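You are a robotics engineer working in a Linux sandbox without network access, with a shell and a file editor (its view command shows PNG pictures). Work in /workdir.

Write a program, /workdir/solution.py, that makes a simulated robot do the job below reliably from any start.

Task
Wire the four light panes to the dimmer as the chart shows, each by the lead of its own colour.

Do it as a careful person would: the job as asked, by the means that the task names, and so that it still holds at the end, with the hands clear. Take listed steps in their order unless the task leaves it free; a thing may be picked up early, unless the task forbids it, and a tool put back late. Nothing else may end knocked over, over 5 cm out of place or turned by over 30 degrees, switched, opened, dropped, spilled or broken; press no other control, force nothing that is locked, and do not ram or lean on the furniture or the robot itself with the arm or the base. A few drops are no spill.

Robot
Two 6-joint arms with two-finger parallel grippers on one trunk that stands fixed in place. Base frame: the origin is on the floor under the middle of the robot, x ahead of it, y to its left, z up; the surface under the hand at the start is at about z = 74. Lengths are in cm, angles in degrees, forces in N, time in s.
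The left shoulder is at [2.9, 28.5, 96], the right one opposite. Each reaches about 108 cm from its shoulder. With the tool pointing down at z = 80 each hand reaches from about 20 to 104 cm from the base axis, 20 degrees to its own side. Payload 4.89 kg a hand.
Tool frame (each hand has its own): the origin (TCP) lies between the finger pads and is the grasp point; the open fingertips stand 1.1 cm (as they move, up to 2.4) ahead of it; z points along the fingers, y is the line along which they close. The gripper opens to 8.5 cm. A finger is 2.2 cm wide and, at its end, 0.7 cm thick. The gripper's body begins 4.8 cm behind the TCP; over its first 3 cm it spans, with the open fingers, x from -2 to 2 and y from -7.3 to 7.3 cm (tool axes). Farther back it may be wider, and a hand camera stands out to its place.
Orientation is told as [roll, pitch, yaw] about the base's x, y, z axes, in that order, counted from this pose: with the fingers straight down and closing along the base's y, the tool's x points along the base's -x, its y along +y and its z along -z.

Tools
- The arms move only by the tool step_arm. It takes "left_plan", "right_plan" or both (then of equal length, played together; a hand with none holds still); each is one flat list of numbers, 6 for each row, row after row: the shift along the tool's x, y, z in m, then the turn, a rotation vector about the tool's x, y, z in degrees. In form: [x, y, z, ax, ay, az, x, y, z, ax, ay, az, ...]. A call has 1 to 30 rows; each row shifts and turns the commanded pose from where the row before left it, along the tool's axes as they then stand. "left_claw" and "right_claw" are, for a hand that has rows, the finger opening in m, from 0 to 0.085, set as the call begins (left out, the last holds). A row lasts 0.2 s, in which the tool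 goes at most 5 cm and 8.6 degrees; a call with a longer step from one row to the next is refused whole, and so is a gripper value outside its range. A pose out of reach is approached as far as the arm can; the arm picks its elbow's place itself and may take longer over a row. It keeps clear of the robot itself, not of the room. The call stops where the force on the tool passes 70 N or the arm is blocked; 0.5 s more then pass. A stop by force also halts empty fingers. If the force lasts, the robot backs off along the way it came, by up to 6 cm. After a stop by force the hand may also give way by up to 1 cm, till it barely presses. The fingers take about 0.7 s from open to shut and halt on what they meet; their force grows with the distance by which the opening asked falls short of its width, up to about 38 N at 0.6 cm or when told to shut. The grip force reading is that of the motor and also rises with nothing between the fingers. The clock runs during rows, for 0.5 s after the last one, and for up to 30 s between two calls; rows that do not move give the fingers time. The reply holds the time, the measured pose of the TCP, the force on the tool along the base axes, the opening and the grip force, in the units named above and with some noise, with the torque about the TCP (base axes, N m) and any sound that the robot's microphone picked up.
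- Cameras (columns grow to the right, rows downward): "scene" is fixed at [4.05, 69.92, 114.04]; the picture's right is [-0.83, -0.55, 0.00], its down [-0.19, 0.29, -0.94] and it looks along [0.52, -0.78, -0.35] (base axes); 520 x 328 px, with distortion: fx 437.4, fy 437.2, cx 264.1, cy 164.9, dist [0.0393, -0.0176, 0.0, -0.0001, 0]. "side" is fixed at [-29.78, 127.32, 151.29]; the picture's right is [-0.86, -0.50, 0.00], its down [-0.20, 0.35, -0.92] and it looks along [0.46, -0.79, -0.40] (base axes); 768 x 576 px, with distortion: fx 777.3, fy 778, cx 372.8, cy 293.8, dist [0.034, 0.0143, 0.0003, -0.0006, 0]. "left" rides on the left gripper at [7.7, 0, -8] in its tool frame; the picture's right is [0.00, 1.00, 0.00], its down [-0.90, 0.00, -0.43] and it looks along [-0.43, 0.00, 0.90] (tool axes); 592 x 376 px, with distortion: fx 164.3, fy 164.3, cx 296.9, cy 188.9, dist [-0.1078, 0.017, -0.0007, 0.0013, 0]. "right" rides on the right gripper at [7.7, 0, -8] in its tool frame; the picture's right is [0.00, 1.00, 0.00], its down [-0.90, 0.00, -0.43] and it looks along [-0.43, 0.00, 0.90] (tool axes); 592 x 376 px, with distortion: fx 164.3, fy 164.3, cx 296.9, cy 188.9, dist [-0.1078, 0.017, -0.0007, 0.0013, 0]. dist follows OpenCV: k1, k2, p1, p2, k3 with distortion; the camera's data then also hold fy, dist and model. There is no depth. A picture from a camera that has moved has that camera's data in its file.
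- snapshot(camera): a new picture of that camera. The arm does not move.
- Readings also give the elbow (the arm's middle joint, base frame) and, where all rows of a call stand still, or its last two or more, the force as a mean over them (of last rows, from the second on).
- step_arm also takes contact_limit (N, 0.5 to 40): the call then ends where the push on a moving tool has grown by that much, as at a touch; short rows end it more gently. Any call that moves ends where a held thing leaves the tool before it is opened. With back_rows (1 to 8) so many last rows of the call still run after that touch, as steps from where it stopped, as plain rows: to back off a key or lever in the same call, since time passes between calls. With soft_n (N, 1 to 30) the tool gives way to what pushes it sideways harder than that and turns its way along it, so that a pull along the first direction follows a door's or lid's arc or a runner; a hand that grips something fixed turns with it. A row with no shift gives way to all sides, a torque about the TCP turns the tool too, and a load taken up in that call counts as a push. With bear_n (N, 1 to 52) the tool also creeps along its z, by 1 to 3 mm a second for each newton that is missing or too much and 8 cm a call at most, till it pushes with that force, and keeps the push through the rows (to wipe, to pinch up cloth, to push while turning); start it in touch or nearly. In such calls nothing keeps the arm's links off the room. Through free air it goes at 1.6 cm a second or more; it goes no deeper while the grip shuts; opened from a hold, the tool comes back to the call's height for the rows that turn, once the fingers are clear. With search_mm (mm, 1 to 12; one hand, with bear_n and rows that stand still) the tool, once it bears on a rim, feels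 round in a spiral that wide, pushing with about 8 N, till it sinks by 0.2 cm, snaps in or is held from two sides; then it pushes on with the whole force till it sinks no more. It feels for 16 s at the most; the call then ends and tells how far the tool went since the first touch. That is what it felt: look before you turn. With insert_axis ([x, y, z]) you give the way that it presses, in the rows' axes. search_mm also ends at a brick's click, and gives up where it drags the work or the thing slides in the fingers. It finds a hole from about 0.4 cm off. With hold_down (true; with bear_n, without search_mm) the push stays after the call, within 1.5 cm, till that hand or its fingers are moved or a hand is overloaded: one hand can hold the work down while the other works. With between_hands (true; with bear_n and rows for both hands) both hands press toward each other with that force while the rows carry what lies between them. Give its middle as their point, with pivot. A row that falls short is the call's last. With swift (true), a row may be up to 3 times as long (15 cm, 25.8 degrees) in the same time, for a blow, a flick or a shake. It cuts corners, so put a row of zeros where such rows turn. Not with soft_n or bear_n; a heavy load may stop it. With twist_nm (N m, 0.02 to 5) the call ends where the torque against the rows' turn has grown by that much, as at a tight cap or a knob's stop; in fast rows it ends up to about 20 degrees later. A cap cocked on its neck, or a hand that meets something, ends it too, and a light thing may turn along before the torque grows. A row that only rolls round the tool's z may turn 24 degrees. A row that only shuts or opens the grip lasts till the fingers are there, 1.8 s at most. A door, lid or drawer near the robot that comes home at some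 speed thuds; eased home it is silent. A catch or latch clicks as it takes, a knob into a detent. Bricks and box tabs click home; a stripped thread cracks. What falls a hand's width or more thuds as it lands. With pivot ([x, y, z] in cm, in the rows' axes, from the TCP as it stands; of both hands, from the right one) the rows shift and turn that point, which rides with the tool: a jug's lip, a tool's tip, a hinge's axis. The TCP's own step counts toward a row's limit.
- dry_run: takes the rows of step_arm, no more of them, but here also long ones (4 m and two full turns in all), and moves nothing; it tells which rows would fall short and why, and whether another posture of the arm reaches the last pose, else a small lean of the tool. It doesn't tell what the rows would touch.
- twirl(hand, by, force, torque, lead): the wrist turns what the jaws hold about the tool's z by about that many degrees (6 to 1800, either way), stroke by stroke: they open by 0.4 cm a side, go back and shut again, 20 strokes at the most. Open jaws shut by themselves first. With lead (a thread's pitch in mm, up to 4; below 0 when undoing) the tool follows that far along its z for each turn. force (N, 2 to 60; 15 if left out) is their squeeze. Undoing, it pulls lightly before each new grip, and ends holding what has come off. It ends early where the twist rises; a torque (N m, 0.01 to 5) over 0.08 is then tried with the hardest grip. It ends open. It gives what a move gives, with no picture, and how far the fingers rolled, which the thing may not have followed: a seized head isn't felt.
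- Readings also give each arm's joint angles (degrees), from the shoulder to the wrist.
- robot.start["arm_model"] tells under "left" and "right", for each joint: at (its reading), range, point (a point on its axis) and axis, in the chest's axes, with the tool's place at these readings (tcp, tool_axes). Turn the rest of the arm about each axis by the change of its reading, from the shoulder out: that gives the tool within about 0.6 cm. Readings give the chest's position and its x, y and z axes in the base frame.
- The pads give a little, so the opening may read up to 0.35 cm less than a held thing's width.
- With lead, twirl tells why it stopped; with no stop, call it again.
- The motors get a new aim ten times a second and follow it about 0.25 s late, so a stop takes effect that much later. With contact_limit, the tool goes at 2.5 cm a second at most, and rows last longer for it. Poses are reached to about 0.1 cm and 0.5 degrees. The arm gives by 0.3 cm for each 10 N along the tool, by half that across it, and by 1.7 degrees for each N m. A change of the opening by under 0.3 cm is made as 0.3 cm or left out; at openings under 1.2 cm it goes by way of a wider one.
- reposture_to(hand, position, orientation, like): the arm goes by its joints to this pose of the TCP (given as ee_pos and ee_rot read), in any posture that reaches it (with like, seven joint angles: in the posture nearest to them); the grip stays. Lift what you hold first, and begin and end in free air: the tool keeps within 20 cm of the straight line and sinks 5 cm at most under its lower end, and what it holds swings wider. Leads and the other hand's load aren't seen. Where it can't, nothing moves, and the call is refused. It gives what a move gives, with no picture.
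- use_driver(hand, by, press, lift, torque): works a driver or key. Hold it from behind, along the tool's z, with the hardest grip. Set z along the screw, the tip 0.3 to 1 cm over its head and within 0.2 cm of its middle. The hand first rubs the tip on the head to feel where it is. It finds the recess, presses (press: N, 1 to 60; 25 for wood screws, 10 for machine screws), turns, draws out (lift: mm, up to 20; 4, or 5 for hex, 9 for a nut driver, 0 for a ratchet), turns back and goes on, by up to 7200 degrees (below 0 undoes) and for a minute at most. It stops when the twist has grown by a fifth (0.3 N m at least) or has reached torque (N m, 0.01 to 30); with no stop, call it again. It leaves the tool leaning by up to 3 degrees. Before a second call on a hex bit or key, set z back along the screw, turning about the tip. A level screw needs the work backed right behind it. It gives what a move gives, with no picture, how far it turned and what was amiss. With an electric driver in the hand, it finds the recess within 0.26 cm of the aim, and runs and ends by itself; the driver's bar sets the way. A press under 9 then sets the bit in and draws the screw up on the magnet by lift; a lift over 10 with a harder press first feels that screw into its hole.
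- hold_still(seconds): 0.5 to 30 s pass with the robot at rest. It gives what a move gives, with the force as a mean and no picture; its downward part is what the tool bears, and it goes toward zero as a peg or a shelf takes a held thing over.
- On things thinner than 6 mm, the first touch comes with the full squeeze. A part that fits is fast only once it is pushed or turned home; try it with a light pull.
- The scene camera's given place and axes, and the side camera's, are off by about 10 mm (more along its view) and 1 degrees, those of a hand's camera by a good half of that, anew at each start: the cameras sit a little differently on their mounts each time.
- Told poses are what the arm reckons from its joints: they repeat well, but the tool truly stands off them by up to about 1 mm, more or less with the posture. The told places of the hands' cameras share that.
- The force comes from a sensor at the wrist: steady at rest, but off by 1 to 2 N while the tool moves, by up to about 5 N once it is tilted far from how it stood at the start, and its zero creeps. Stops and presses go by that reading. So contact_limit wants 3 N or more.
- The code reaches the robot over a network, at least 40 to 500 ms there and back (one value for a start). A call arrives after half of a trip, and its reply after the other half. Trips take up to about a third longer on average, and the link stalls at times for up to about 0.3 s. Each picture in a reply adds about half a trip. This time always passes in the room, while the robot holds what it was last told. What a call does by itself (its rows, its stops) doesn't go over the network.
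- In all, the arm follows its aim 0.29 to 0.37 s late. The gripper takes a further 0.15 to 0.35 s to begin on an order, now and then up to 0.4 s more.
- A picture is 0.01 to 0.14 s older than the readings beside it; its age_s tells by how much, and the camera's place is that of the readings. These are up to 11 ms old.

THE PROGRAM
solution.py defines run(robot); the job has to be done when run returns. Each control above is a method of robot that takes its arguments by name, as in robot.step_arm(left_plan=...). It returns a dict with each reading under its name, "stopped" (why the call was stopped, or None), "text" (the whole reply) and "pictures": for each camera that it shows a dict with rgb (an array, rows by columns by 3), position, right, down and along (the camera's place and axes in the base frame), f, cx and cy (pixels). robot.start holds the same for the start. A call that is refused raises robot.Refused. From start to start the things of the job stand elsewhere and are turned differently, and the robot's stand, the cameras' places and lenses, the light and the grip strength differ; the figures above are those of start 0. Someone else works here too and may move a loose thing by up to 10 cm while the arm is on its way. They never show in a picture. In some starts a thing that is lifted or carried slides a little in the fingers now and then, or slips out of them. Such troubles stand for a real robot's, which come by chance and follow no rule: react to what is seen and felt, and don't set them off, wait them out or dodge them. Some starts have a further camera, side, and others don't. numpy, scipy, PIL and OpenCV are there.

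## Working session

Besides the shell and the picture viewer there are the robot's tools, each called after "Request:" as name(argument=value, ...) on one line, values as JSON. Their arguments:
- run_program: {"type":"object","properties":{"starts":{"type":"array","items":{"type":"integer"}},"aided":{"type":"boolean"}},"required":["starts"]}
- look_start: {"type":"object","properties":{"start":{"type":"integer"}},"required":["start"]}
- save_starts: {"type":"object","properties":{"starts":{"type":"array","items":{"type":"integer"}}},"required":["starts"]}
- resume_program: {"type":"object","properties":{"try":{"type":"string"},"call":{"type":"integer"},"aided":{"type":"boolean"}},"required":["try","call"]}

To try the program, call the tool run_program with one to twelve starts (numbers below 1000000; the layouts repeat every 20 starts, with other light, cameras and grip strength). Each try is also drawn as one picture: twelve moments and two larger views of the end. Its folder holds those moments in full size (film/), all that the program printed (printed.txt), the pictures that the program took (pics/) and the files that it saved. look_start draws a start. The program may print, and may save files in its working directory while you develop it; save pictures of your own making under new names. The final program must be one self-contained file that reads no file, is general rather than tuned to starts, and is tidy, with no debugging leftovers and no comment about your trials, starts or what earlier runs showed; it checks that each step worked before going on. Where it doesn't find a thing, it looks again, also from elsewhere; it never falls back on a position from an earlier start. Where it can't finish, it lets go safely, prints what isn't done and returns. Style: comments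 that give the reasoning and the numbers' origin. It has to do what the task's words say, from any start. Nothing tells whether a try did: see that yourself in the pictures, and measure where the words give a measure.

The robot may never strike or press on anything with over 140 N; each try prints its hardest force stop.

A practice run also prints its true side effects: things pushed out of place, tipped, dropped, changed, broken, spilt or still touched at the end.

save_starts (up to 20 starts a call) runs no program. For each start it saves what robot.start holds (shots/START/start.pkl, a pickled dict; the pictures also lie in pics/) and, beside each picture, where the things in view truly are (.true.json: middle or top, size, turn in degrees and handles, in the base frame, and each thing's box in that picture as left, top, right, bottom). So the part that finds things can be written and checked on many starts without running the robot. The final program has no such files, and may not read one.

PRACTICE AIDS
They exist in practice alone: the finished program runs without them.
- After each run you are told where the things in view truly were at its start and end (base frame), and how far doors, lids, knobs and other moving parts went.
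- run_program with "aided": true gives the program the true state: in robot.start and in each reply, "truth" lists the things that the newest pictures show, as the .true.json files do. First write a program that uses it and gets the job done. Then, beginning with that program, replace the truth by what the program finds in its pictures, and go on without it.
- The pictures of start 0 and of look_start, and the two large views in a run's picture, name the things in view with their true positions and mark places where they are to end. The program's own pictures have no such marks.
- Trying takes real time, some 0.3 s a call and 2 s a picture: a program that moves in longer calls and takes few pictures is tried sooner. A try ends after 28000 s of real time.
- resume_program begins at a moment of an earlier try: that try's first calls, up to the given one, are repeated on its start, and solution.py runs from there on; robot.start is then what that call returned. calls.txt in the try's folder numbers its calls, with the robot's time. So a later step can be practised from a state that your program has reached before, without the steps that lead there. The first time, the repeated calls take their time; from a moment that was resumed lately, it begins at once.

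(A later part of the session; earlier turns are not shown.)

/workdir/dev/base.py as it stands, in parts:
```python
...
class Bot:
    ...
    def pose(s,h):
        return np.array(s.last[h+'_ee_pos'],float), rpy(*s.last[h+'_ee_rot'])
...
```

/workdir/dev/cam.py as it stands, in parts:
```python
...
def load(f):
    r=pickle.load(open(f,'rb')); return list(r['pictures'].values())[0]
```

```bash
mkdir -p /workdir/src; cd /workdir; cat > src/a_head.py <<'E'
"""Wire four light panes to a dimmer with two arms.

The hand cameras find the socket rings and are calibrated on them; the chart
gives the order of the colours. Each plug is then picked off the table and
pushed into its socket by one hand while the other hand holds the box down.
Lengths are in cm, angles in degrees and forces in N, all in the base frame
unless said otherwise.
"""
import itertools

import cv2
import numpy as np
from scipy.optimize import least_squares
from scipy.spatial.transform import Rotation

HANDS = ("left", "right")
UP = np.array([0.0, 0.0, 1.0])

# The things of the job, measured on their pictures and by touch.
TABLE_Z = 74.0
SOCKET_HEIGHT = 4.17            # every socket's middle above the table
BOX_HEIGHT, BOX_DEPTH = 6.6, 9.0    # the dimmer, and the foot of a screen
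UPRIGHT_HEIGHT, UPRIGHT_FROM = 19.8, 6.4    # a screen's frame: top, and its front behind the foot's
DIMMER_WIDTH, SCREEN_WIDTH = 19.6, 21.6
DIMMER_PITCH, SCREEN_PITCH = 4.64, 10.35    # from one socket to the next
PLUG_RADIUS, BODY_LENGTH, PIN_LENGTH, RELIEF_LENGTH = 0.55, 2.6, 1.4, 1.0

# Hue (degrees in the chroma plane, the table counting as white) and usual chroma of the four colours.
COLOURS = {"red": (28.0, 0.30), "amber": (60.0, 0.28), "green": (167.0, 0.20), "blue": (-105.0, 0.30)}


def unit(degrees):
    """The level unit vector with this heading."""
    return np.array([np.cos(np.radians(degrees)), np.sin(np.radians(degrees)), 0.0])


def wrap(degrees):
    return (degrees + 180.0) % 360.0 - 180.0


def attitude(roll, pitch, yaw):
    """The tool's axes (columns) for an orientation as the robot tells it."""
    return Rotation.from_euler("xyz", [roll, pitch, yaw], degrees=True).as_matrix() @ np.diag([-1.0, 1.0, -1.0])

E
cat > src/b_view.py <<'E'

# ---------------------------------------------------------------- pictures

class View:
    """A hand camera's picture. `mount` (shift, turn; shared by all its pictures) corrects the told pose."""

    FREE_ROWS = 200     # the gripper fills the picture from about here down

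    def __init__(self, picture, mount):
        self.picture, self.mount = picture, mount
        self.axes = np.array([picture["right"], picture["down"], picture["along"]], float)
        self.told_place = np.array(picture["position"], float)
        self.rgb = np.asarray(picture["rgb"], np.float32)
        self._white = None
        self._features = {}

    @property
    def place(self):
        return self.told_place + self.mount[:3] @ self.axes

    def project(self, points, mount=None):
        """Pixels (column, row) of points; those behind or far beside the lens get -1000."""
        mount = self.mount if mount is None else mount
        turn = Rotation.from_rotvec(mount[3:], degrees=True).as_matrix()
        q = ((points - self.told_place) @ self.axes.T - mount[:3]) @ turn
        depth = np.maximum(q[..., 2], 0.5)
        x, y = q[..., 0] / depth, q[..., 1] / depth
        k1, k2, p1, p2, k3 = self.picture["dist"]
        r2 = x * x + y * y
        gain = 1 + r2 * (k1 + r2 * (k2 + r2 * k3))
        column = self.picture["f"] * (x * gain + 2 * p1 * x * y + p2 * (r2 + 2 * x * x)) + self.picture["cx"]
        row = self.picture["fy"] * (y * gain + p1 * (r2 + 2 * y * y) + 2 * p2 * x * y) + self.picture["cy"]
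        return np.where(((q[..., 2] > 0.5) & (r2 < 7))[..., None], np.stack([column, row], -1), -1000.0)

    def shows(self, pixels, rows=FREE_ROWS):
        return ((pixels[..., 0] > 1) & (pixels[..., 0] < self.rgb.shape[1] - 2)
                & (pixels[..., 1] > 1) & (pixels[..., 1] < rows))

    @staticmethod
    def sample(image, pixels):
        """The image's values at a two-dimensional array of pixels."""
        return cv2.remap(image, pixels.astype(np.float32), None, cv2.INTER_LINEAR)

    @property
    def white(self):
        """The bare table's colour, which cancels the camera's brightness and cast: the table is the
        largest light area in view, so the median of the lighter half of the places on it is taken."""
        if self._white is None:
            x, y = np.meshgrid(np.arange(26.0, 62.0, 0.7), np.arange(-36.0, 40.0, 0.7))
            pixels = self.project(np.stack([x, y, np.full_like(x, TABLE_Z)], -1))
            seen = self.sample(self.rgb, pixels)[self.shows(pixels)]
            if len(seen) < 100:
                seen = self.rgb[:self.FREE_ROWS:4, ::4].reshape(-1, 3)
            light = seen.sum(1)
            self._white = np.maximum(np.median(seen[light >= np.median(light)], axis=0), 1.0)
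        return self._white

    def chroma(self):
        """Each pixel's chroma as a complex number whose angle is the hue; shade leaves it unchanged."""
        if "chroma" not in self._features:
            r, g, b = np.moveaxis(self.rgb / self.white, -1, 0)
            total = r + g + b + 0.1     # the 0.1 keeps the grain of black areas from counting as colour
            self._features["chroma"] = ((r - g) + 1.155j * ((r + g) / 2 - b)) / total
        return self._features["chroma"]

    def feature(self, kind):
        """How much each pixel is of this kind ("white" or a colour): about 0 for no, 1 for yes."""
        if kind not in self._features:
            if kind == "white":
                image = (self.rgb / self.white).mean(-1)
            else:
                hue, usual = COLOURS[kind]
                chroma = self.chroma() * np.exp(-1j * np.radians(hue))
                # Red and amber are only 32 degrees apart, so their share falls to nothing 22 degrees off.
                strict = 2.5 if kind in ("red", "amber") else 1.0
                image = np.clip((chroma.real - strict * np.maximum(np.abs(chroma.imag) - 0.015, 0)) / usual, 0, 1.2)
            self._features[kind] = image.astype(np.float32)
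        return self._features[kind]

E
cat > src/c_rings.py <<'E'

# ---------------------------------------------------------------- the dimmer and the screens

class Box:
    """The dimmer or a screen. `middle` lies on its front between the sockets, `yaw` is the way
    in which plugs go in, and `kinds` are its rings from the robot's left to its right."""

    def __init__(self, kinds, middle, yaw):
        self.kinds, self.middle, self.yaw = kinds, np.array(middle, float), yaw
        self.is_dimmer = len(kinds) == 4
        self.width = DIMMER_WIDTH if self.is_dimmer else SCREEN_WIDTH
        pitch = DIMMER_PITCH if self.is_dimmer else SCREEN_PITCH
        self.offsets = pitch * ((len(kinds) - 1) / 2 - np.arange(len(kinds)))
        self.plugged = {}       # socket index -> colour of the plug in it

    def at(self, behind, left, up=0.0):
        """A point told from the middle of the front."""
        return self.middle + behind * unit(self.yaw) + left * unit(self.yaw + 90) + up * UP

    def socket(self, index):
        return self.at(0.0, self.offsets[index])


def ring_radii(kind):
    """A ring's inner and outer radius."""
    return (0.55, 0.85) if kind == "white" else (0.55, 1.05)


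def ring_image(view, kind):
    """An image in which rings of this kind stand out from the front that they are printed on."""
    if kind == "white":
        return view.feature(kind)
    # The wood is of nearly the hue of red and amber, so a soft measure of likeness is used here.
    hue, usual = COLOURS[kind]
    chroma = view.chroma() * np.exp(-1j * np.radians(hue))
    return ((chroma.real - np.abs(chroma.imag)) / usual).astype(np.float32)


def ring_map(view, kind, xs, ys, plugged=False):
    """For each place (x, y) at the sockets' height: how clearly a ring that faces the robot shows there."""
    x, y = np.meshgrid(xs, ys, indexing="ij")
    centres = np.stack([x, y, np.full_like(x, TABLE_Z + SOCKET_HEIGHT)], -1)
    # Over a ring's width the projection is as good as linear.
    middle = view.project(centres)
    across = view.project(centres + [0.0, 1.0, 0.0]) - middle
    upward = view.project(centres + UP) - middle
    image = ring_image(view, kind)
    inner, outer = ring_radii(kind)
    contrasts = []
    for angle in np.radians(np.arange(0, 360, 30)):
        spoke = np.cos(angle) * across + np.sin(angle) * upward
        on, inside, outside = (view.sample(image, middle + radius * spoke)
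                               for radius in ((inner + outer) / 2, 0.3 * inner, outer + 0.4))
        contrasts.append(on - (outside if plugged else np.maximum(inside, outside)))
    # A cord may hide a spoke or two and a plug four; all the others have to show the ring.
    hidden = 4 if plugged else 2
    weakest = np.sort(contrasts, axis=0)[hidden:hidden + 4].mean(0)
    return np.where(view.shows(middle + 1.3 * upward, View.FREE_ROWS + 10) & view.shows(middle - 1.3 * upward),
                    np.maximum(weakest, 0), 0)


def match_ring(view, kind, centre, yaw, reach):
    """The pixel of the empty ring within `reach` of `centre`, or None."""
    step = 0.04
    inner, outer = ring_radii(kind)
    half = int((outer + 0.35) / step)
    radius = step * np.hypot(*np.mgrid[-half:half + 1, -half:half + 1])
    pixel = np.linalg.norm(centre - view.place) / view.picture["f"]
    template = cv2.GaussianBlur(((radius > inner) & (radius < outer)).astype(np.float32), (0, 0), 0.7 * pixel / step)
    n = half + int(reach / step)
    down, aside = step * np.mgrid[-n:n + 1, -n:n + 1]
    pixels = view.project(centre + aside[..., None] * unit(yaw + 90) - down[..., None] * UP)
    fit = cv2.matchTemplate(view.sample(ring_image(view, kind), pixels), template, cv2.TM_CCOEFF_NORMED)
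    i, j = np.unravel_index(np.argmax(fit), fit.shape)
    whole = view.shows(pixels[i:i + 2 * half + 1:half, j:j + 2 * half + 1:half], View.FREE_ROWS + 15).all()
    if fit[i, j] < 0.7 or not whole or not (0 < i < len(fit) - 1 and 0 < j < len(fit) - 1):
        return None
    di, dj = ((a - c) / (2 * (a - 2 * b + c)) for a, b, c in (fit[i - 1:i + 2, j], fit[i, j - 1:j + 2]))
    return view.project(centre + step * ((j + dj + half - n) * unit(yaw + 90) - (i + di + half - n) * UP))


def search_box(view, kinds, plugged=(), maps=None, near=None):
    """The best fitting pose of a box with these rings, as (score, Box); `near` limits it to 14 cm round a point."""
    xs, ys = np.arange(40.0, 76.0, 0.25), np.arange(-48.0, 48.0, 0.12)
    maps = {} if maps is None else maps
    box = Box(kinds, [0, 0, TABLE_Z + SOCKET_HEIGHT], 0.0)
    keys = [(kind, index in plugged) for index, kind in enumerate(kinds)]
    for key in set(keys) - set(maps):
        # The root evens out strong and faint rings; widening the peaks allows for the camera's error.
        maps[key] = cv2.GaussianBlur(cv2.dilate(np.sqrt(ring_map(view, key[0], xs, ys, key[1])).astype(np.float32),
                                                np.ones((3, 5))), (0, 0), 1.0)
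    allowed = 1.0 if near is None else np.hypot(xs[:, None] - near[0], ys[None, :] - near[1]) < 14
    best = (0.0, None)
    for yaw, scale in itertools.product(np.arange(-44, 45, 2.0), (0.92, 0.96, 1.0, 1.04, 1.08)):
        shifted = []
        for key, offset in zip(keys, box.offsets):
            dx, dy, _ = scale * offset * unit(yaw + 90)
            shift = np.float32([[1, 0, -dy / 0.12], [0, 1, -dx / 0.25]])
            shifted.append(cv2.warpAffine(maps[key], shift, (len(ys), len(xs)), flags=cv2.INTER_NEAREST))
        score = (np.min(shifted, axis=0) + np.mean(shifted, axis=0)) / 2 * allowed
        i, j = np.unravel_index(np.argmax(score), score.shape)
        if score[i, j] > best[0]:
            best = (float(score[i, j]), Box(kinds, [xs[i], ys[j], box.middle[2]], float(yaw)))
    return best

E
cat > dev/lib.py <<'E'
import glob,pickle,numpy as np,cv2,time,sys
src=''.join(open(f).read() for f in sorted(glob.glob('/workdir/src/[a-x]_*.py')))
exec(compile(src,'sol','exec'))
def survey(S):
    d=pickle.load(open(f'/workdir/survey/{S}.pkl','rb'))
    T={t['name']:t for l in d['log'] for t in l['truth']}
    return d,T
def true_box(t):
    yaw=(t['yaw']%180)-90
    return np.array(t['centre'])[:2]-4.5*unit(yaw)[:2],yaw
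NAMES={'dimmer':('white',)*4,'green and amber screen':('green','amber'),'red and blue screen':('red','blue')}
E
cat > dev/t1.py <<'E'
from lib import *
for S in range(20):
    d,T=survey(S); s=f'{S:2d}'; t0=time.time()
    for idx,names in((2,('dimmer','green and amber screen')),(3,('dimmer','red and blue screen'))):
        v=View(d['log'][idx]['pic'],np.zeros(6)); maps={}
        for n in names:
            sc,b=search_box(v,NAMES[n],maps=maps); p,yaw=true_box(T[n])
            s+=f' | {sc:.2f} {b.middle[0]-p[0]:4.1f} {b.middle[1]-p[1]:4.1f} {b.yaw-yaw:3.0f}'
        wrong=max(search_box(v,k,maps=maps)[0] for k in itertools.permutations(COLOURS,2) if k not in NAMES.values())
        s+=f' w{wrong:.2f}'
    print(s,round(time.time()-t0,1))
E
cd dev; python t1.py
```

```text
 0 | 0.45 -0.6 -0.3   1 | 0.54 -0.8 -0.8   0 w0.28 | 0.51  0.1 -0.3  -1 | 0.63 -0.3 -0.1  -3 w0.48 2.5
 1 | 0.47  0.8 -0.2  -1 | 0.54  0.9 -0.5  -1 w0.34 | 0.56  0.1 -0.1   1 | 0.77  0.1 -0.2   1 w0.54 2.7
 2 | 0.52 -0.3  0.1   2 | 0.55 -1.1 -0.5   0 w0.37 | 0.48 -0.0 -0.4   0 | 0.58 -0.2  0.4   0 w0.45 2.4
 3 | 0.47  1.2  0.1   0 | 0.58  1.3  0.7   0 w0.36 | 0.52  0.7  0.7   0 | 0.75  0.5 -0.1   0 w0.51 2.4
 4 | 0.46 -1.0  0.7  -1 | 0.68 -0.7 -0.3   0 w0.43 | 0.59  0.2  0.1  -1 | 0.87 -0.2 -0.6  -1 w0.60 2.4
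 5 | 0.43  0.0  1.0  -2 | 0.64  0.8  0.4  -3 w0.35 | 0.43 -0.5 -0.5  -2 | 0.64 -0.4  0.8  -2 w0.48 2.4
 6 | 0.51  1.5  0.6  -1 | 0.42  1.5  0.7  -1 w0.38 | 0.48 -0.7 -0.6  -1 | 0.79 -1.4  0.4  -2 w0.52 2.3
 7 | 0.51  0.5 -0.5  -1 | 0.72  1.2  0.7  -1 w0.45 | 0.36  0.8 -0.6  -1 | 0.67  0.4 -0.6   1 w0.50 2.3
 8 | 0.52 -0.8  0.3   1 | 0.67 -0.2  0.6   1 w0.41 | 0.50  0.2  0.2  -1 | 0.80  0.1 -0.3  -3 w0.55 2.3
 9 | 0.57  0.0 -0.7   1 | 0.66 -0.2 -0.4  -1 w0.41 | 0.57 -1.2 -0.5  -1 | 0.78 -1.5  0.1  -1 w0.54 2.3
10 | 0.39  0.1  0.4  -1 | 0.53 -0.5 -0.5   0 w0.38 | 0.54 -0.9  0.2   1 | 0.78 -0.6  0.6   2 w0.54 2.5
11 | 0.46  0.5 -0.6   1 | 0.64  0.1 -0.3  -1 w0.40 | 0.55 -0.5 -0.7   1 | 0.82  0.1 -0.3   2 w0.57 2.3
12 | 0.50  0.2  0.3  -2 | 0.64  0.3  0.7   0 w0.40 | 0.43 -0.8 -1.5   2 | 0.73 -0.3 -1.4  -1 w0.51 2.3
13 | 0.51  0.4 -1.2  -1 | 0.71  0.5 -0.7  -1 w0.43 | 0.56 -1.9 -0.2   1 | 0.80 -1.6  0.4   0 w0.51 2.3
14 | 0.33 -0.5  0.2   1 | 0.44 -0.6 -0.6   0 w0.24 | 0.52 -0.7 -0.5  -1 | 0.80 -0.6  0.0  -2 w0.56 2.3
15 | 0.49  0.1 -0.4   0 | 0.71  0.1 -1.4   1 w0.42 | 0.51  0.1 -0.3   0 | 0.75 -0.1 -0.0  -3 w0.50 2.6
16 | 0.51  0.2 -0.4   1 | 0.58 -0.3  0.2   2 w0.29 | 0.48  1.7  0.3  -1 | 0.60  1.2 -1.0  -2 w0.47 2.5
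17 | 0.55 -0.1 -0.2  -1 | 0.65  0.5  0.1  -2 w0.39 | 0.46 -0.4 -0.6   1 | 0.83 -0.5 -0.2  -1 w0.52 2.3
18 | 0.58 -0.5 -0.0   0 | 0.51 -0.1 -0.1  -1 w0.44 | 0.35  0.3 -0.3   0 | 0.71  0.2 -0.8   1 w0.50 2.3
19 | 0.50  0.2 -0.7   0 | 0.75  0.2 -1.0   1 w0.38 | 0.59 -0.8 -0.2   0 | 0.72 -1.0  0.6   0 w0.55 2.3
```

```bash
cd /workdir; cat >> src/c_rings.py <<'E'

def sight_rings(views, boxes, reach):
    """All the empty rings that these views show near their expected places: (view, box, index, pixel)."""
    sightings = []
    for view, box in itertools.product(views, boxes):
        for index, kind in enumerate(box.kinds):
            to_camera = view.place - box.socket(index)
            distance = np.linalg.norm(to_camera)
            # Rings that are far off or seen at a glancing angle are only a few pixels across.
            if index not in box.plugged and distance < 45 and -to_camera @ unit(box.yaw) > 0.4 * distance:
                pixel = match_ring(view, kind, box.socket(index), box.yaw, reach)
                if pixel is not None:
                    sightings.append((view, box, index, pixel))
    return sightings


def adjust(sightings, boxes, mounts=(), yaw_doubt=20.0):
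    """Fit the boxes' poses, and these camera mounts, to the sightings. Gives the misses in pixels."""
    def place(values):
        for k, box in enumerate(boxes):
            box.middle, box.yaw = values[4 * k:4 * k + 3].copy(), values[4 * k + 3]
        for k, mount in enumerate(mounts):
            mount[:] = values[4 * len(boxes) + 6 * k:][:6]

    def misses():
        return np.array([view.project(box.socket(index)) - pixel for view, box, index, pixel in sightings])

    def residuals(values):
        place(values)
        miss = misses() / 0.3       # rings are matched to about 0.3 pixels; outliers count for less
        miss /= (1 + (miss ** 2).sum(1, keepdims=True) / 9) ** 0.25
        return np.concatenate([miss.ravel(), (values - expected) / doubt])

    start = np.concatenate([[*box.middle, box.yaw] for box in boxes] + list(mounts))
    expected = np.concatenate([[*box.middle[:2], TABLE_Z + SOCKET_HEIGHT, box.yaw] for box in boxes]
                              + [np.zeros(6)] * len(mounts))
    doubt = np.array([5.0, 5.0, 0.07, yaw_doubt] * len(boxes) + [0.6] * 6 * len(mounts))
    place(least_squares(residuals, start, x_scale=doubt).x)
    return np.linalg.norm(misses(), axis=1)

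E
cat > dev/t2.py <<'E'
from lib import *
import pickle
use=[int(a) for a in sys.argv[1].split(',')] if len(sys.argv)>1 else [2,3]+list(range(5,15))
out={}
for S in range(20):
    d,T=survey(S); s=f'{S:2d}'; t0=time.time()
    M={h:np.zeros(6) for h in HANDS}
    V=[View(l['pic'],M[l['hand']]) for l in d['log']]
    boxes=[search_box(V[i],NAMES[n])[1] for i,n in((2,'dimmer'),(2,'green and amber screen'),(3,'red and blue screen'))]
    vs=[V[i] for i in use]
    for reach in(2.0,0.6):
        si=sight_rings(vs,boxes,reach); m=adjust(si,boxes,list(M.values()))
    for b,n in zip(boxes,NAMES):
        p,yaw=true_box(T[n]); s+=f' | {b.middle[0]-p[0]:5.2f} {b.middle[1]-p[1]:5.2f} {b.middle[2]:.2f} {b.yaw-yaw:4.1f}'
    print(s,len(si),f'rms {np.sqrt((m**2).mean()):.2f} max {m.max():.1f}',np.round(M['left'],1),round(time.time()-t0,1))
    out[S]=(M,[(b.kinds,b.middle,b.yaw) for b in boxes])
if len(sys.argv)==1: pickle.dump(out,open('cal.pkl','wb'))
E
cd dev; python t2.py
```

```text
 0 | -0.01  0.04 78.22 -0.1 | -0.11  0.16 78.25 -0.5 | -0.07 -0.06 78.17  0.4 57 rms 0.39 max 1.3 [ 0.1  0.3 -0.2 -0.2  0.6  0.2] 1.6
 1 |  0.01  0.04 78.22  0.2 | -0.05  0.11 78.26 -0.5 | -0.01 -0.07 78.19 -0.1 60 rms 0.39 max 1.4 [-0.1 -0.1 -1.1  0.2  1.  -0.1] 1.7
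 2 |  0.00 -0.10 78.18  0.2 | -0.03 -0.01 78.22 -0.5 | -0.03 -0.20 78.16  0.2 52 rms 0.42 max 1.0 [ 0.1  0.1 -0.  -0.6 -0.5  0.9] 1.6
 3 |  0.04 -0.21 78.22  0.2 | -0.12 -0.12 78.22 -0.1 |  0.01 -0.25 78.24  0.2 47 rms 0.46 max 1.1 [-0.5 -0.7 -0.7 -0.4 -0.1 -0.2] 1.5
 4 |  0.02 -0.04 78.27 -0.4 | -0.03  0.06 78.27 -0.1 | -0.02 -0.14 78.26  0.4 58 rms 0.33 max 1.0 [-0.1  0.3 -0.6 -0.4 -0.2 -0.5] 1.4
 5 | -0.01  0.01 78.17 -0.0 | -0.17  0.26 78.33 -1.4 | -0.02 -0.01 78.20  0.1 62 rms 0.38 max 0.9 [-0.5 -0.1 -1.3 -0.   0.2 -0.8] 1.6
 6 |  0.06  0.13 78.23 -0.2 |  0.05  0.22 78.26 -1.5 | -0.01 -0.08 78.22  1.0 53 rms 0.32 max 1.1 [-0.5 -0.7 -1.2 -0.3 -0.1 -0.1] 1.5
 7 |  0.03  0.07 78.20 -0.2 | -0.17  0.18 78.44 -0.3 | -0.09 -0.00 78.19  0.6 46 rms 0.39 max 1.0 [-0.  -0.4  0.6  0.   0.2 -0.7] 1.9
 8 | -0.05  0.06 78.19  0.2 | -0.11  0.23 78.29  0.1 | -0.01  0.01 78.20  0.5 55 rms 0.45 max 1.5 [-0.2  0.1  0.8 -0.1 -0.1 -0.5] 1.5
 9 |  0.05 -0.01 78.16  0.4 | -0.11  0.12 78.20 -0.0 | -0.01 -0.04 78.15  0.7 53 rms 0.30 max 0.8 [ 0.4 -0.1  0.4 -0.2  0.1  0.3] 1.3
10 | -0.10 -0.08 78.22 -0.0 | -0.07  0.11 78.20 -0.4 | -0.20 -0.13 78.33  1.0 61 rms 0.33 max 0.9 [-0.1  0.2 -1.1  0.1  0.1  0.3] 1.6
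11 | -0.03 -0.11 78.22  0.4 | -0.08  0.10 78.22 -0.3 | -0.05 -0.22 78.22  0.9 54 rms 0.40 max 1.2 [ 0.2 -0.3 -0.1 -0.4  0.1  0.3] 1.5
12 |  0.07  0.03 78.19 -0.1 |  0.04  0.18 78.17 -0.5 |  0.07 -0.00 78.23  1.0 59 rms 0.47 max 1.5 [-0.3  0.2  0.3  0.7 -0.2 -0.2] 1.6
13 |  0.06 -0.01 78.25  0.3 | -0.08  0.09 78.27  0.1 | -0.02 -0.14 78.21  1.0 60 rms 0.45 max 1.6 [ 0.5 -0.4  0.3 -0.5  0.2 -0.1] 1.6
14 | -0.04 -0.03 78.16  0.4 | -0.07 -0.01 78.21 -0.2 | -0.20 -0.16 78.28  0.8 57 rms 0.45 max 1.8 [ 0.   0.1 -0.7 -0.2  0.1  0.1] 1.6
15 |  0.03  0.08 78.25 -0.4 |  0.05  0.17 78.22 -0.4 | -0.06 -0.11 78.25  0.4 67 rms 0.40 max 1.5 [ 0.7  0.1 -1.1 -0.2  0.4  0.2] 1.7
16 | -0.02  0.13 78.20 -0.2 |  0.03  0.22 78.21 -0.1 | -0.05  0.07 78.19  0.4 42 rms 0.27 max 0.8 [-0.2 -0.   0.7 -0.1  0.5  0.7] 1.2
17 | -0.06 -0.00 78.18  0.3 | -0.10  0.09 78.18 -0.5 | -0.06 -0.09 78.18  0.1 56 rms 0.33 max 0.8 [-0.  -0.1  0.2 -0.2  0.3 -0.7] 1.4
18 | -0.01  0.04 78.19  0.3 | -0.14  0.14 78.17 -0.7 |  0.03 -0.08 78.22  1.0 48 rms 0.22 max 0.6 [-0.1  0.  -0.1 -0.1  0.7 -0.6] 1.2
19 |  0.01 -0.02 78.19 -0.2 | -0.23  0.11 78.30 -0.4 | -0.09 -0.12 78.19  1.3 62 rms 0.41 max 1.2 [ 0.7 -0.  -0.6 -0.   0.3  0.1] 1.7
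```

```bash
cd /workdir/dev; cat > t3.py <<'E'
from lib import *
use=[2,3]+list(range(5,15))
C=pickle.load(open('cal.pkl','rb')); R=[]
for S in range(20):
    d,T=survey(S); M,bs=C[S]; boxes=[Box(*b) for b in bs]
    V=[View(l['pic'],M[l['hand']]) for l in d['log']]
    si=sight_rings([V[i] for i in use],boxes,0.5)
    def res(v):
        for k,b in enumerate(boxes):
            b.middle,b.yaw=v[4*k:4*k+3].copy(),v[4*k+3]
            n=len(b.kinds); b.offsets=v[24+k]*((n-1)/2-np.arange(n))
        M['left'][:]=v[12:18]; M['right'][:]=v[18:24]
        m=np.array([vw.project(b.socket(i))-p for vw,b,i,p in si])/0.3
        m/=(1+(m**2).sum(1,keepdims=True)/9)**.25
        tr=[(boxes[k].middle[:2]-true_box(T[n])[0])/0.05*W for k,n in enumerate(NAMES)]
        return np.concatenate([m.ravel(),v[12:24]/0.6]+tr)
    W=float(sys.argv[1])
    v=np.concatenate([[*b.middle,b.yaw] for b in boxes]+[M['left'],M['right'],[4.64,10.35,10.35]])
    r=least_squares(res,v); res(r.x)
    m=np.array([vw.project(b.socket(i))-p for vw,b,i,p in si])
    R.append([*r.x[24:],*r.x[[2,6,10]],np.sqrt((m**2).sum(1).mean())]+[e for k,n in enumerate(NAMES) for e in (*(boxes[k].middle[:2]-true_box(T[n])[0]),boxes[k].yaw-true_box(T[n])[1])])
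np.set_printoptions(precision=3,suppress=True,linewidth=200)
print(np.median(R,0)); print(np.std(R,0))
E
python t3.py 0; python t3.py 1
```

```text
[ 4.606 10.198 10.217 78.286 78.319 78.268  0.316 -0.007  0.     0.024 -0.09  -0.018  0.145 -0.036  0.031  0.031]
[0.008 0.042 0.026 0.052 0.086 0.064 0.08  0.044 0.075 0.287 0.063 0.083 0.419 0.059 0.074 0.367]
[ 4.602 10.212 10.219 78.287 78.311 78.265  0.332 -0.002  0.     0.023 -0.047 -0.007  0.042 -0.017  0.004  0.12 ]
[0.009 0.045 0.037 0.055 0.084 0.065 0.08  0.036 0.037 0.269 0.037 0.038 0.537 0.038 0.027 0.362]
```

```bash
cd /workdir; sed -i 's/^SOCKET_HEIGHT = 4.17 /SOCKET_HEIGHT = 4.27 /; s/= 4.64, 10.35 /= 4.6, 10.2   /' src/a_head.py; cd dev; python t2.py | tail -8; cat > v4.py <<'E'
from lib import *
C=pickle.load(open('cal.pkl','rb'))
ims=[]
for S in map(int,sys.argv[1].split(',')):
    d,T=survey(S); M,bs=C[S]
    row=[]
    for i in (0,1):
        l=d['log'][i]; v=View(l['pic'],M[l['hand']])
        x,y=np.meshgrid(np.arange(64,20,-0.1),np.arange(*((42,-22) if i==0 else (22,-42)),-0.1),indexing='ij')
        im=v.sample(v.rgb,v.project(np.stack([x,y,x*0+74.55],-1)))
        row.append(np.clip(im/v.white*200,0,255)[...,::-1])
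    ims.append(np.hstack(row))
cv2.imwrite('t.png',np.vstack(ims))
E
python v4.py 5,7,14
```

```text
12 |  0.04  0.04 78.23 -0.0 | -0.02  0.05 78.23  0.0 |  0.07  0.12 78.25  0.4 59 rms 0.42 max 1.1 [-0.3  0.3  0.3  0.7 -0.2 -0.2] 1.8
13 |  0.05 -0.02 78.29  0.3 | -0.05 -0.08 78.30  0.5 | -0.06  0.01 78.27  0.5 61 rms 0.35 max 1.0 [ 0.6 -0.3  0.4 -0.4  0.1 -0.1] 2.0
14 | -0.04 -0.04 78.25  0.3 | -0.06 -0.16 78.28  0.3 | -0.14 -0.12 78.35  0.3 57 rms 0.36 max 1.4 [ 0.   0.2 -0.6 -0.2  0.1  0.1] 1.9
15 |  0.03  0.10 78.28 -0.4 |  0.03  0.01 78.26  0.0 | -0.05  0.04 78.27  0.0 67 rms 0.32 max 1.2 [ 0.7  0.1 -1.  -0.1  0.4  0.2] 1.7
16 | -0.01  0.10 78.28 -0.2 | -0.01  0.01 78.29  0.4 | -0.03  0.09 78.24 -0.4 44 rms 0.18 max 0.3 [-0.3  0.1  0.8 -0.   0.5  0.7] 1.4
17 | -0.07 -0.01 78.23  0.4 | -0.10 -0.04 78.23  0.1 | -0.08  0.04 78.24 -0.4 56 rms 0.25 max 0.7 [-0.  -0.1  0.3 -0.1  0.3 -0.7] 1.5
18 | -0.01  0.06 78.25  0.3 | -0.14  0.08 78.26 -0.2 |  0.03  0.09 78.24  0.5 48 rms 0.18 max 0.5 [-0.1  0.1  0.  -0.1  0.7 -0.5] 1.4
19 | -0.01 -0.02 78.26 -0.3 | -0.23 -0.05 78.37 -0.1 | -0.12  0.00 78.25  0.8 62 rms 0.31 max 0.9 [ 0.8  0.1 -0.6  0.   0.2  0.1] 1.6[ WARN:0@0.337] global loadsave.cpp:1063 imwrite_ Unsupported depth image for selected encoder is fallbacked to CV_8U.
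```

View /workdir/dev/t.png

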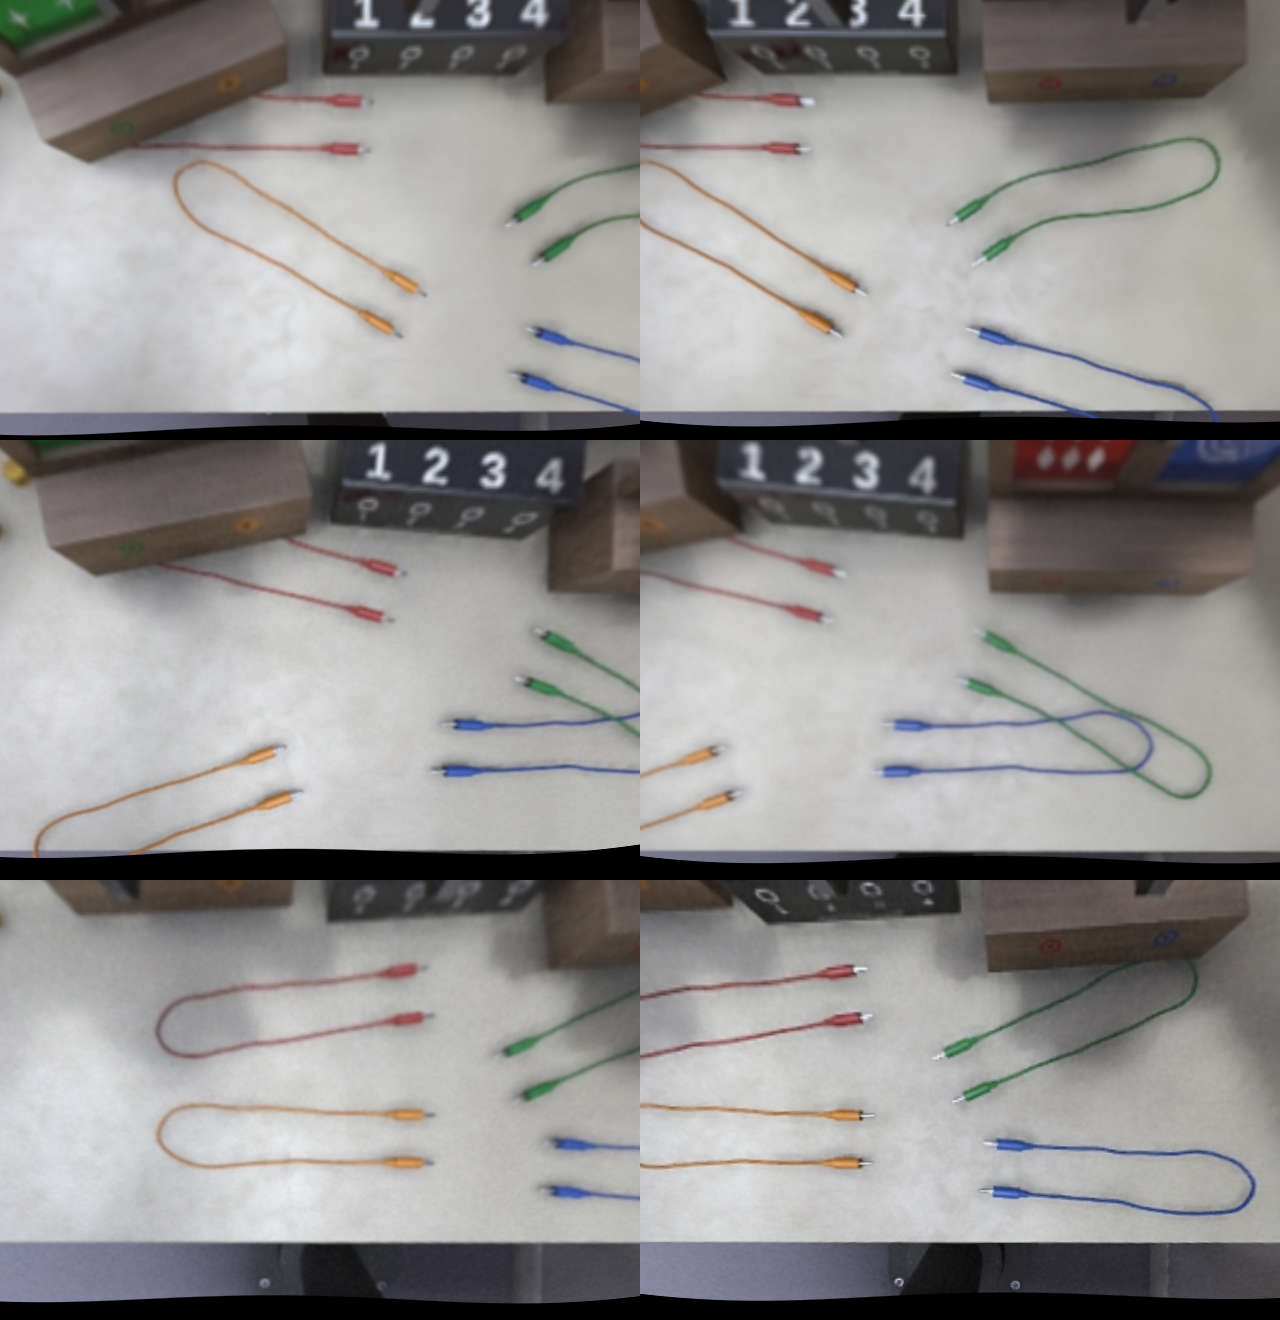

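```bash
cd /workdir; cat > src/d_plugs.py <<'E'

# ---------------------------------------------------------------- plugs and the chart

class Plug:
    """A loose plug: the middle of its body, and the heading of its pin."""

    def __init__(self, colour, middle, heading, score):
        self.colour, self.middle, self.heading, self.score = colour, middle, heading, score


def plug_outline(view, middle, heading, step):
    """A plug's coloured parts as this camera sees them, laid into the level plane through its axis."""
    along, aside = np.meshgrid(np.arange(-3.0, 2.61, step), np.arange(-1.3, 1.31, step), indexing="ij")
    sight = view.place - middle
    slant_along, slant_aside = sight @ unit(heading) / sight[2], sight @ unit(heading + 90) / sight[2]
    outline = np.zeros(along.shape, np.float32)
    rear = -BODY_LENGTH / 2
    for start, end, radius in ((rear, -rear, PLUG_RADIUS), (rear - RELIEF_LENGTH, rear, 0.3), (-9.0, rear, 0.15)):
        # The sight line is within `radius` of the axis between the heights mid - half and mid + half.
        k = 1 + slant_aside ** 2
        mid, half = -aside * slant_aside / k, np.sqrt(np.maximum(radius ** 2 * k - aside ** 2, 0)) / k
        at, spread = along + mid * slant_along, half * abs(slant_along)
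        outline[(half > 0) & (at + spread > start) & (at - spread < end)] = 1
    pixel = np.linalg.norm(sight) / view.picture["f"]
    return cv2.GaussianBlur(outline, (0, 0), 0.8 * pixel / step)


def fit_plug(view, colour, middle, headings, reach, step=0.1):
    """The plug that best explains the picture within `reach` of `middle`, with one of these headings."""
    best = Plug(colour, middle, 0.0, 0.0)
    n = int(round(reach / step))
    for heading in headings:
        outline = plug_outline(view, middle, heading, step)
        along, aside = np.meshgrid(-3.0 + step * np.arange(-n, outline.shape[0] + n),
                                   -1.3 + step * np.arange(-n, outline.shape[1] + n), indexing="ij")
        pixels = view.project(middle + along[..., None] * unit(heading) + aside[..., None] * unit(heading + 90))
        patch = view.sample(view.feature(colour), pixels)
        # The shape has to agree, and there must be about a plug's worth of colour; a cord has a third of it.
        amount = cv2.matchTemplate(patch, outline, cv2.TM_CCORR) / (outline ** 2).sum()
        fit = cv2.matchTemplate(patch, outline, cv2.TM_CCOEFF_NORMED) * np.minimum(amount / 0.45, 1)
        i, j = np.unravel_index(np.argmax(fit), fit.shape)
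        if fit[i, j] > best.score:
            place = middle + step * ((i - n) * unit(heading) + (j - n) * unit(heading + 90))
            best = Plug(colour, place, wrap(heading), float(fit[i, j]))
    return best


def hidden_by_boxes(view, points, boxes):
    """Which of these points near the table lie in or behind a box or a seated plug, as the camera sees it."""
    hidden = np.zeros(points.shape[:-1], bool)
    sight = view.place - points
    sight = sight / sight[..., 2:]
    for box in boxes:
        blocks = [(-0.1, BOX_DEPTH + 25, 0.0, box.width / 2, height) for height in (0.0, 2.0, 4.0, 6.0)]
        blocks += [(-BODY_LENGTH - RELIEF_LENGTH, 0.0, box.offsets[index], 0.8, SOCKET_HEIGHT - PLUG_RADIUS)
                   for index in box.plugged]
        for front, back, left, half_width, height in blocks:
            local = points + height * sight - box.at(0.0, left)
            behind, aside = local @ unit(box.yaw), local @ unit(box.yaw + 90)
            hidden |= (behind > front) & (behind < back) & (np.abs(aside) < half_width)
    return hidden


def find_plugs(view, colour, boxes, centre, reach):
    """All that may be a loose plug of this colour within `reach` (in x and y) of `centre`."""
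    step = 0.15
    x, y = np.meshgrid(*(np.arange(c - reach, c + reach, step) for c in centre[:2]), indexing="ij")
    points = np.stack([x, y, np.full_like(x, TABLE_Z + PLUG_RADIUS)], -1)
    pixels = view.project(points)
    usable = view.shows(pixels, View.FREE_ROWS + 15) & ~hidden_by_boxes(view, points, boxes)
    # Blurring by a plug's radius leaves a plug much stronger than a cord.
    thick = cv2.GaussianBlur(view.sample(view.feature(colour), pixels) * usable, (0, 0), PLUG_RADIUS / step)
    peaks = np.argwhere((thick == cv2.dilate(thick, np.ones((11, 11)))) & (thick > max(0.2, 0.55 * thick.max())))
    plugs = []
    for i, j in sorted(peaks, key=lambda peak: -thick[tuple(peak)])[:8]:
        plug = fit_plug(view, colour, points[i, j], np.arange(0, 360, 12), 0.9)
        plug = fit_plug(view, colour, plug.middle, plug.heading + np.arange(-9, 10, 1.5), 0.25, 0.05)
        if plug.score > 0.6:
            plugs.append(plug)
    return distinct(plugs)


def distinct(plugs):
    """The plugs by falling score, without the weaker of two at one place."""
    kept = []
    for plug in sorted(plugs, key=lambda p: -p.score):
        if all(np.linalg.norm(plug.middle - other.middle) > 1.3 for other in kept):
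            kept.append(plug)
    return kept

E
cat > dev/t4.py <<'E'
from lib import *
C=pickle.load(open('cal.pkl','rb')); E=[]; F=[]
for S in range(20):
    d,T=survey(S); M,bs=C[S]; boxes=[Box(*b) for b in bs]; t0=time.time()
    tp={}
    for l in d['log'][:4]:
        for t in l['truth']:
            if 'plug' in t['name']: tp[tuple(t['centre'])]=t['name'].split()[0]
    for i in (0,1):
        l=d['log'][i]; v=View(l['pic'],M[l['hand']]); s=f'{S:2d} {i}'
        for c in COLOURS:
            ps=find_plugs(v,c,boxes,[42,14*(1-2*i)],32); n=0
            for p in ps:
                mid=p.middle+0.2*unit(p.heading)
                e=min((np.array(k)-mid for k,cc in tp.items() if cc==c),key=np.linalg.norm)
                if np.linalg.norm(e)<1: E.append([e@unit(p.heading),e@unit(p.heading+90),p.score]); n+=1; s+=f' {c[0]}{p.score:.2f}'+('!%.2f'%np.linalg.norm(e) if np.linalg.norm(e)>0.25 else '')
                else: F.append(p.score); s+=f' [{c[0]}{p.score:.2f} {p.middle[0]:.0f},{p.middle[1]:.0f}]'
            if n<2: s+=f' MISS {c}'
        if '[' in s or 'MISS' in s or '!' in s: print(s,round(time.time()-t0,1))
E=np.array(E); print(E.mean(0),E.std(0),np.sort(E[:,2])[:10],np.sort(F)[::-1][:10])
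E
cd dev; python t4.py
```

```text
 0 0 r0.98 r0.98 a0.99 a0.98 [a0.67 60,43] g0.96 g0.96!0.25 b0.98 b0.98 0.6
 0 1 r0.97 r0.97 a0.96!0.40 a0.96!0.37 g0.98 g0.98 b0.99 b0.98 1.2
 1 0 r0.99 r0.99 a0.99 a0.98 [a0.71 61,46] [a0.69 61,40] [a0.67 56,43] g0.98!0.33 g0.97!0.31 b0.98 b0.98 0.7
 1 1 r0.97!0.36 r0.96!0.37 a0.98 a0.98 g0.99 g0.97 b0.98 b0.98 1.2
 2 0 r0.99 r0.98 a0.99 a0.98 [a0.73 61,46] [a0.67 55,43] g0.96!0.47 g0.96!0.42 b0.99!0.28 b0.98!0.27 0.6
 3 0 r0.99 r0.98 a0.99 a0.99 [a0.73 61,46] [a0.68 55,43] g0.96!0.49 g0.95!0.45 b0.96!0.42 b0.96!0.46 0.7
 4 0 r0.99 r0.98 a0.99 a0.99 [a0.72 61,40] [a0.71 61,46] [a0.70 55,43] g0.95!0.36 g0.95!0.37 b0.97!0.44 b0.97!0.41 0.7
 4 1 r0.96 r0.96!0.28 a0.98 a0.98 g0.98 g0.98 b0.98 b0.98 1.3
 5 0 r0.99 r0.99 a0.99 a0.99 [a0.70 55,43] [a0.66 61,46] g0.95 g0.95!0.27 b0.96 b0.95 0.7
 5 1 r0.98!0.41 r0.98!0.35 a0.98 a0.97 g0.98 g0.98 b0.98 b0.98 1.2
 6 0 r0.99 r0.98 a0.99 a0.99 [a0.72 60,43] g0.98!0.27 g0.97 b0.98 b0.98 0.6
 6 1 r0.96!0.46 r0.95!0.46 a0.96!0.40 a0.95!0.26 g0.98 g0.97 b0.98 b0.98 1.2
 7 0 r0.99 r0.99 a0.99 a0.98 [a0.73 61,46] [a0.70 55,43] g0.96 g0.95!0.28 b0.98 b0.97 0.6
 7 1 r0.97!0.52 r0.96!0.41 a0.97!0.42 a0.97!0.38 [a0.73 60,-41] g0.98 g0.97 b0.98 b0.98 1.3
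 8 0 r0.98 r0.98 a0.99 a0.99 [a0.73 55,43] [a0.72 61,46] g0.95 g0.95 b0.98 b0.98!0.25 0.6
 8 1 r0.97!0.37 r0.96!0.37 a0.98 a0.98!0.27 g0.99 g0.98 b0.98 b0.98 1.1
 9 0 r0.98 r0.98 a0.97 a0.97 [a0.69 61,46] [a0.68 61,40] [a0.61 55,43] g0.95!0.28 g0.95!0.33 b0.97 b0.97 0.7
 9 1 r0.97!0.28 r0.96 a0.96 a0.96 g0.98 g0.98 b0.97 b0.97 1.2
10 0 r0.99 r0.98 a0.99 a0.98 [a0.73 61,46] g0.95!0.31 g0.95!0.31 b0.96!0.26 b0.96 0.6
10 1 r0.97 r0.97 a0.97 a0.96 g0.98 g0.98 b0.98 b0.98 [b0.71 63,-46] 1.2
11 0 r0.99!0.28 r0.98 a0.98 a0.98 [a0.72 61,41] [a0.69 55,44] [a0.66 61,35] g0.96!0.50 g0.95!0.48 b0.99!0.38 b0.99!0.36 0.7
12 0 r0.99 r0.98 a0.99 a0.98 [a0.73 61,46] g0.95 g0.95 b0.98 b0.97 0.6
12 1 r0.97!0.47 r0.96!0.60 a0.97!0.39 a0.96!0.31 g0.98 g0.98 b0.98 b0.98 1.1
13 0 r0.99 r0.99 a0.99 a0.99 [a0.68 61,36] [a0.67 61,30] [a0.66 55,39] [a0.65 58,47] [a0.61 55,33] g0.95!0.33 g0.94!0.42 b0.98!0.34 b0.97!0.26 0.8
13 1 r0.97 r0.95!0.27 a0.98 a0.97 g0.98 g0.98 b0.98 b0.97 1.3
14 0 r0.98 r0.98 a0.99 a0.99 [a0.72 60,43] g0.95!0.26 g0.95!0.37 b0.96!0.30 b0.96!0.26 0.6
15 0 r0.99 r0.99 a0.99 a0.98 [a0.68 61,46] g0.95!0.47 g0.93!0.28 b0.96 b0.96 0.7
15 1 r0.97!0.37 r0.97!0.37 a0.96!0.31 a0.96!0.41 g0.97 g0.97 b0.98 b0.98 1.2
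16 0 r0.99 r0.99 a0.99 a0.98!0.28 [a0.71 60,43] g0.96 g0.96 b0.97 b0.97 0.6
16 1 r0.98!0.40 r0.98!0.34 a0.98!0.60 MISS amber g0.98 g0.97 b0.98 b0.98 1.1
17 0 r0.99 r0.98 a0.99 a0.98 [a0.72 61,46] [a0.65 55,43] g0.94!0.40 g0.94!0.41 b0.98 b0.97 0.6
17 1 r0.96!0.25 r0.94!0.31 a0.94!0.25 MISS amber g0.98 g0.97 b0.98 b0.98 1.1
18 0 r0.98 r0.98 a0.98 a0.97 [a0.73 61,46] [a0.64 55,43] g0.97 g0.97 b0.98 b0.90 0.7
18 1 r0.97!0.42 r0.96!0.49 a0.97!0.35 a0.96!0.41 g0.98 g0.97 b0.98 b0.87 1.3
19 0 r0.99 r0.98 a0.99 a0.99 [a0.69 60,41] [a0.68 55,44] [a0.66 60,35] g0.96!0.25 g0.96!0.31 b0.98 b0.97 0.7
[ 0.14167203 -0.00110424  0.97350269] [0.15690846 0.07805342 0.01405663] [0.87351507 0.89595693 0.93320167 0.93759793 0.93868285 0.93958974
 0.94085336 0.94419509 0.94551265 0.94570917] [0.73489207 0.73407704 0.7331391  0.73312956 0.73255777 0.7287131
 0.72676462 0.72596848 0.7220208  0.72081667]
```

```bash
cd /workdir/dev; cat > v5.py <<'E'
from lib import *
C=pickle.load(open('cal.pkl','rb'))
ims=[]
for S in (0,5,8,10,13,14,15,18):
    d,T=survey(S); M,bs=C[S]
    l=d['log'][4]; v=View(l['pic'],M[l['hand']]); w=View(d['log'][0]['pic'],M['left']).white
    z,y=np.meshgrid(np.arange(112,72,-0.15),np.arange(40,-40,-0.15),indexing='ij')
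    im=v.sample(v.rgb,v.project(np.stack([z*0+bs[0][1][0]+24,y,z],-1)))
    ims.append(np.clip(im/w*200,0,255)[...,::-1].astype(np.uint8)); print(w,v.white)
cv2.imwrite('t.png',np.vstack([np.hstack(ims[i:i+2]) for i in range(0,8,2)]))
E
python v5.py
```

```text
[187.15674 174.42041 165.14941] [134. 121. 121.]
[211.01562 186.89062 170.39648] [158.125   125.51953 106.40625]
[179.04102 172.3501  162.23193] [137. 122. 118.]
[182.9375  174.1875  163.82812] [94.13281 78.94922 64.38086]
[200.74316 183.9375  173.64209] [137.85938  114.515625  99.29785 ]
[206.80078 209.55469 203.625  ] [138.28906 135.67578 125.64844]
[207.88965 192.84521 176.34766] [146.3999  121.25586 103.1582 ]
[208.07959 190.50781 175.16992] [159.5625   130.96875  113.072266]
```

View /workdir/dev/t.png

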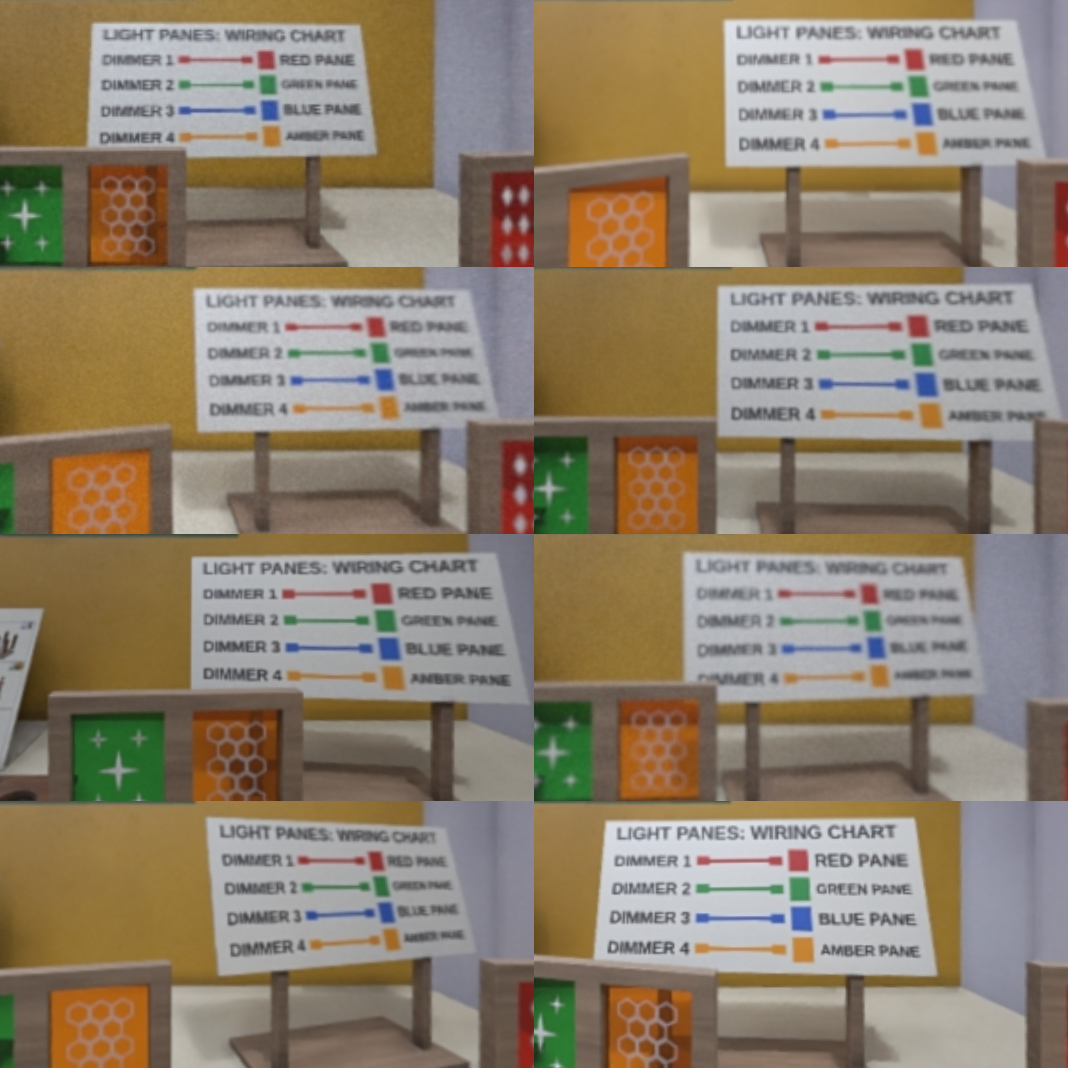

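```bash
cd /workdir/dev; cat > v6.py <<'E'
from lib import *
ims=[]
for S in (0,13):
    d=pickle.load(open(f'../shots/{S}/start.pkl','rb'))
    print(list(d['pictures']))
    v=View(d['pictures']['right'],np.zeros(6))
    ims.append(cv2.resize(d['pictures']['right']['rgb'][...,::-1],None,fx=1.3,fy=1.3))
    sv,T=survey(S)
    ims.append(cv2.resize(sv['log'][11]['pic']['rgb'][...,::-1],None,fx=1.3,fy=1.3))
    print(d['right_ee_pos'],sv['log'][11]['read']['right_ee_pos'],sv['log'][11]['read']['right_ee_rot'])
cv2.imwrite('t.png',np.vstack([np.hstack(ims[i:i+2]) for i in range(0,4,2)]))
E
python v6.py
```

```text
['scene', 'right', 'left', 'side']
[66.63, -28.76, 103.7] [53.25, -4.99, 83.89] [-0.3, -40.3, 35.4]
['scene', 'right', 'left', 'side']
[54.31, -47.78, 108.02] [48.8, -14.3, 83.97] [-0.1, -40.3, 35.2]
```

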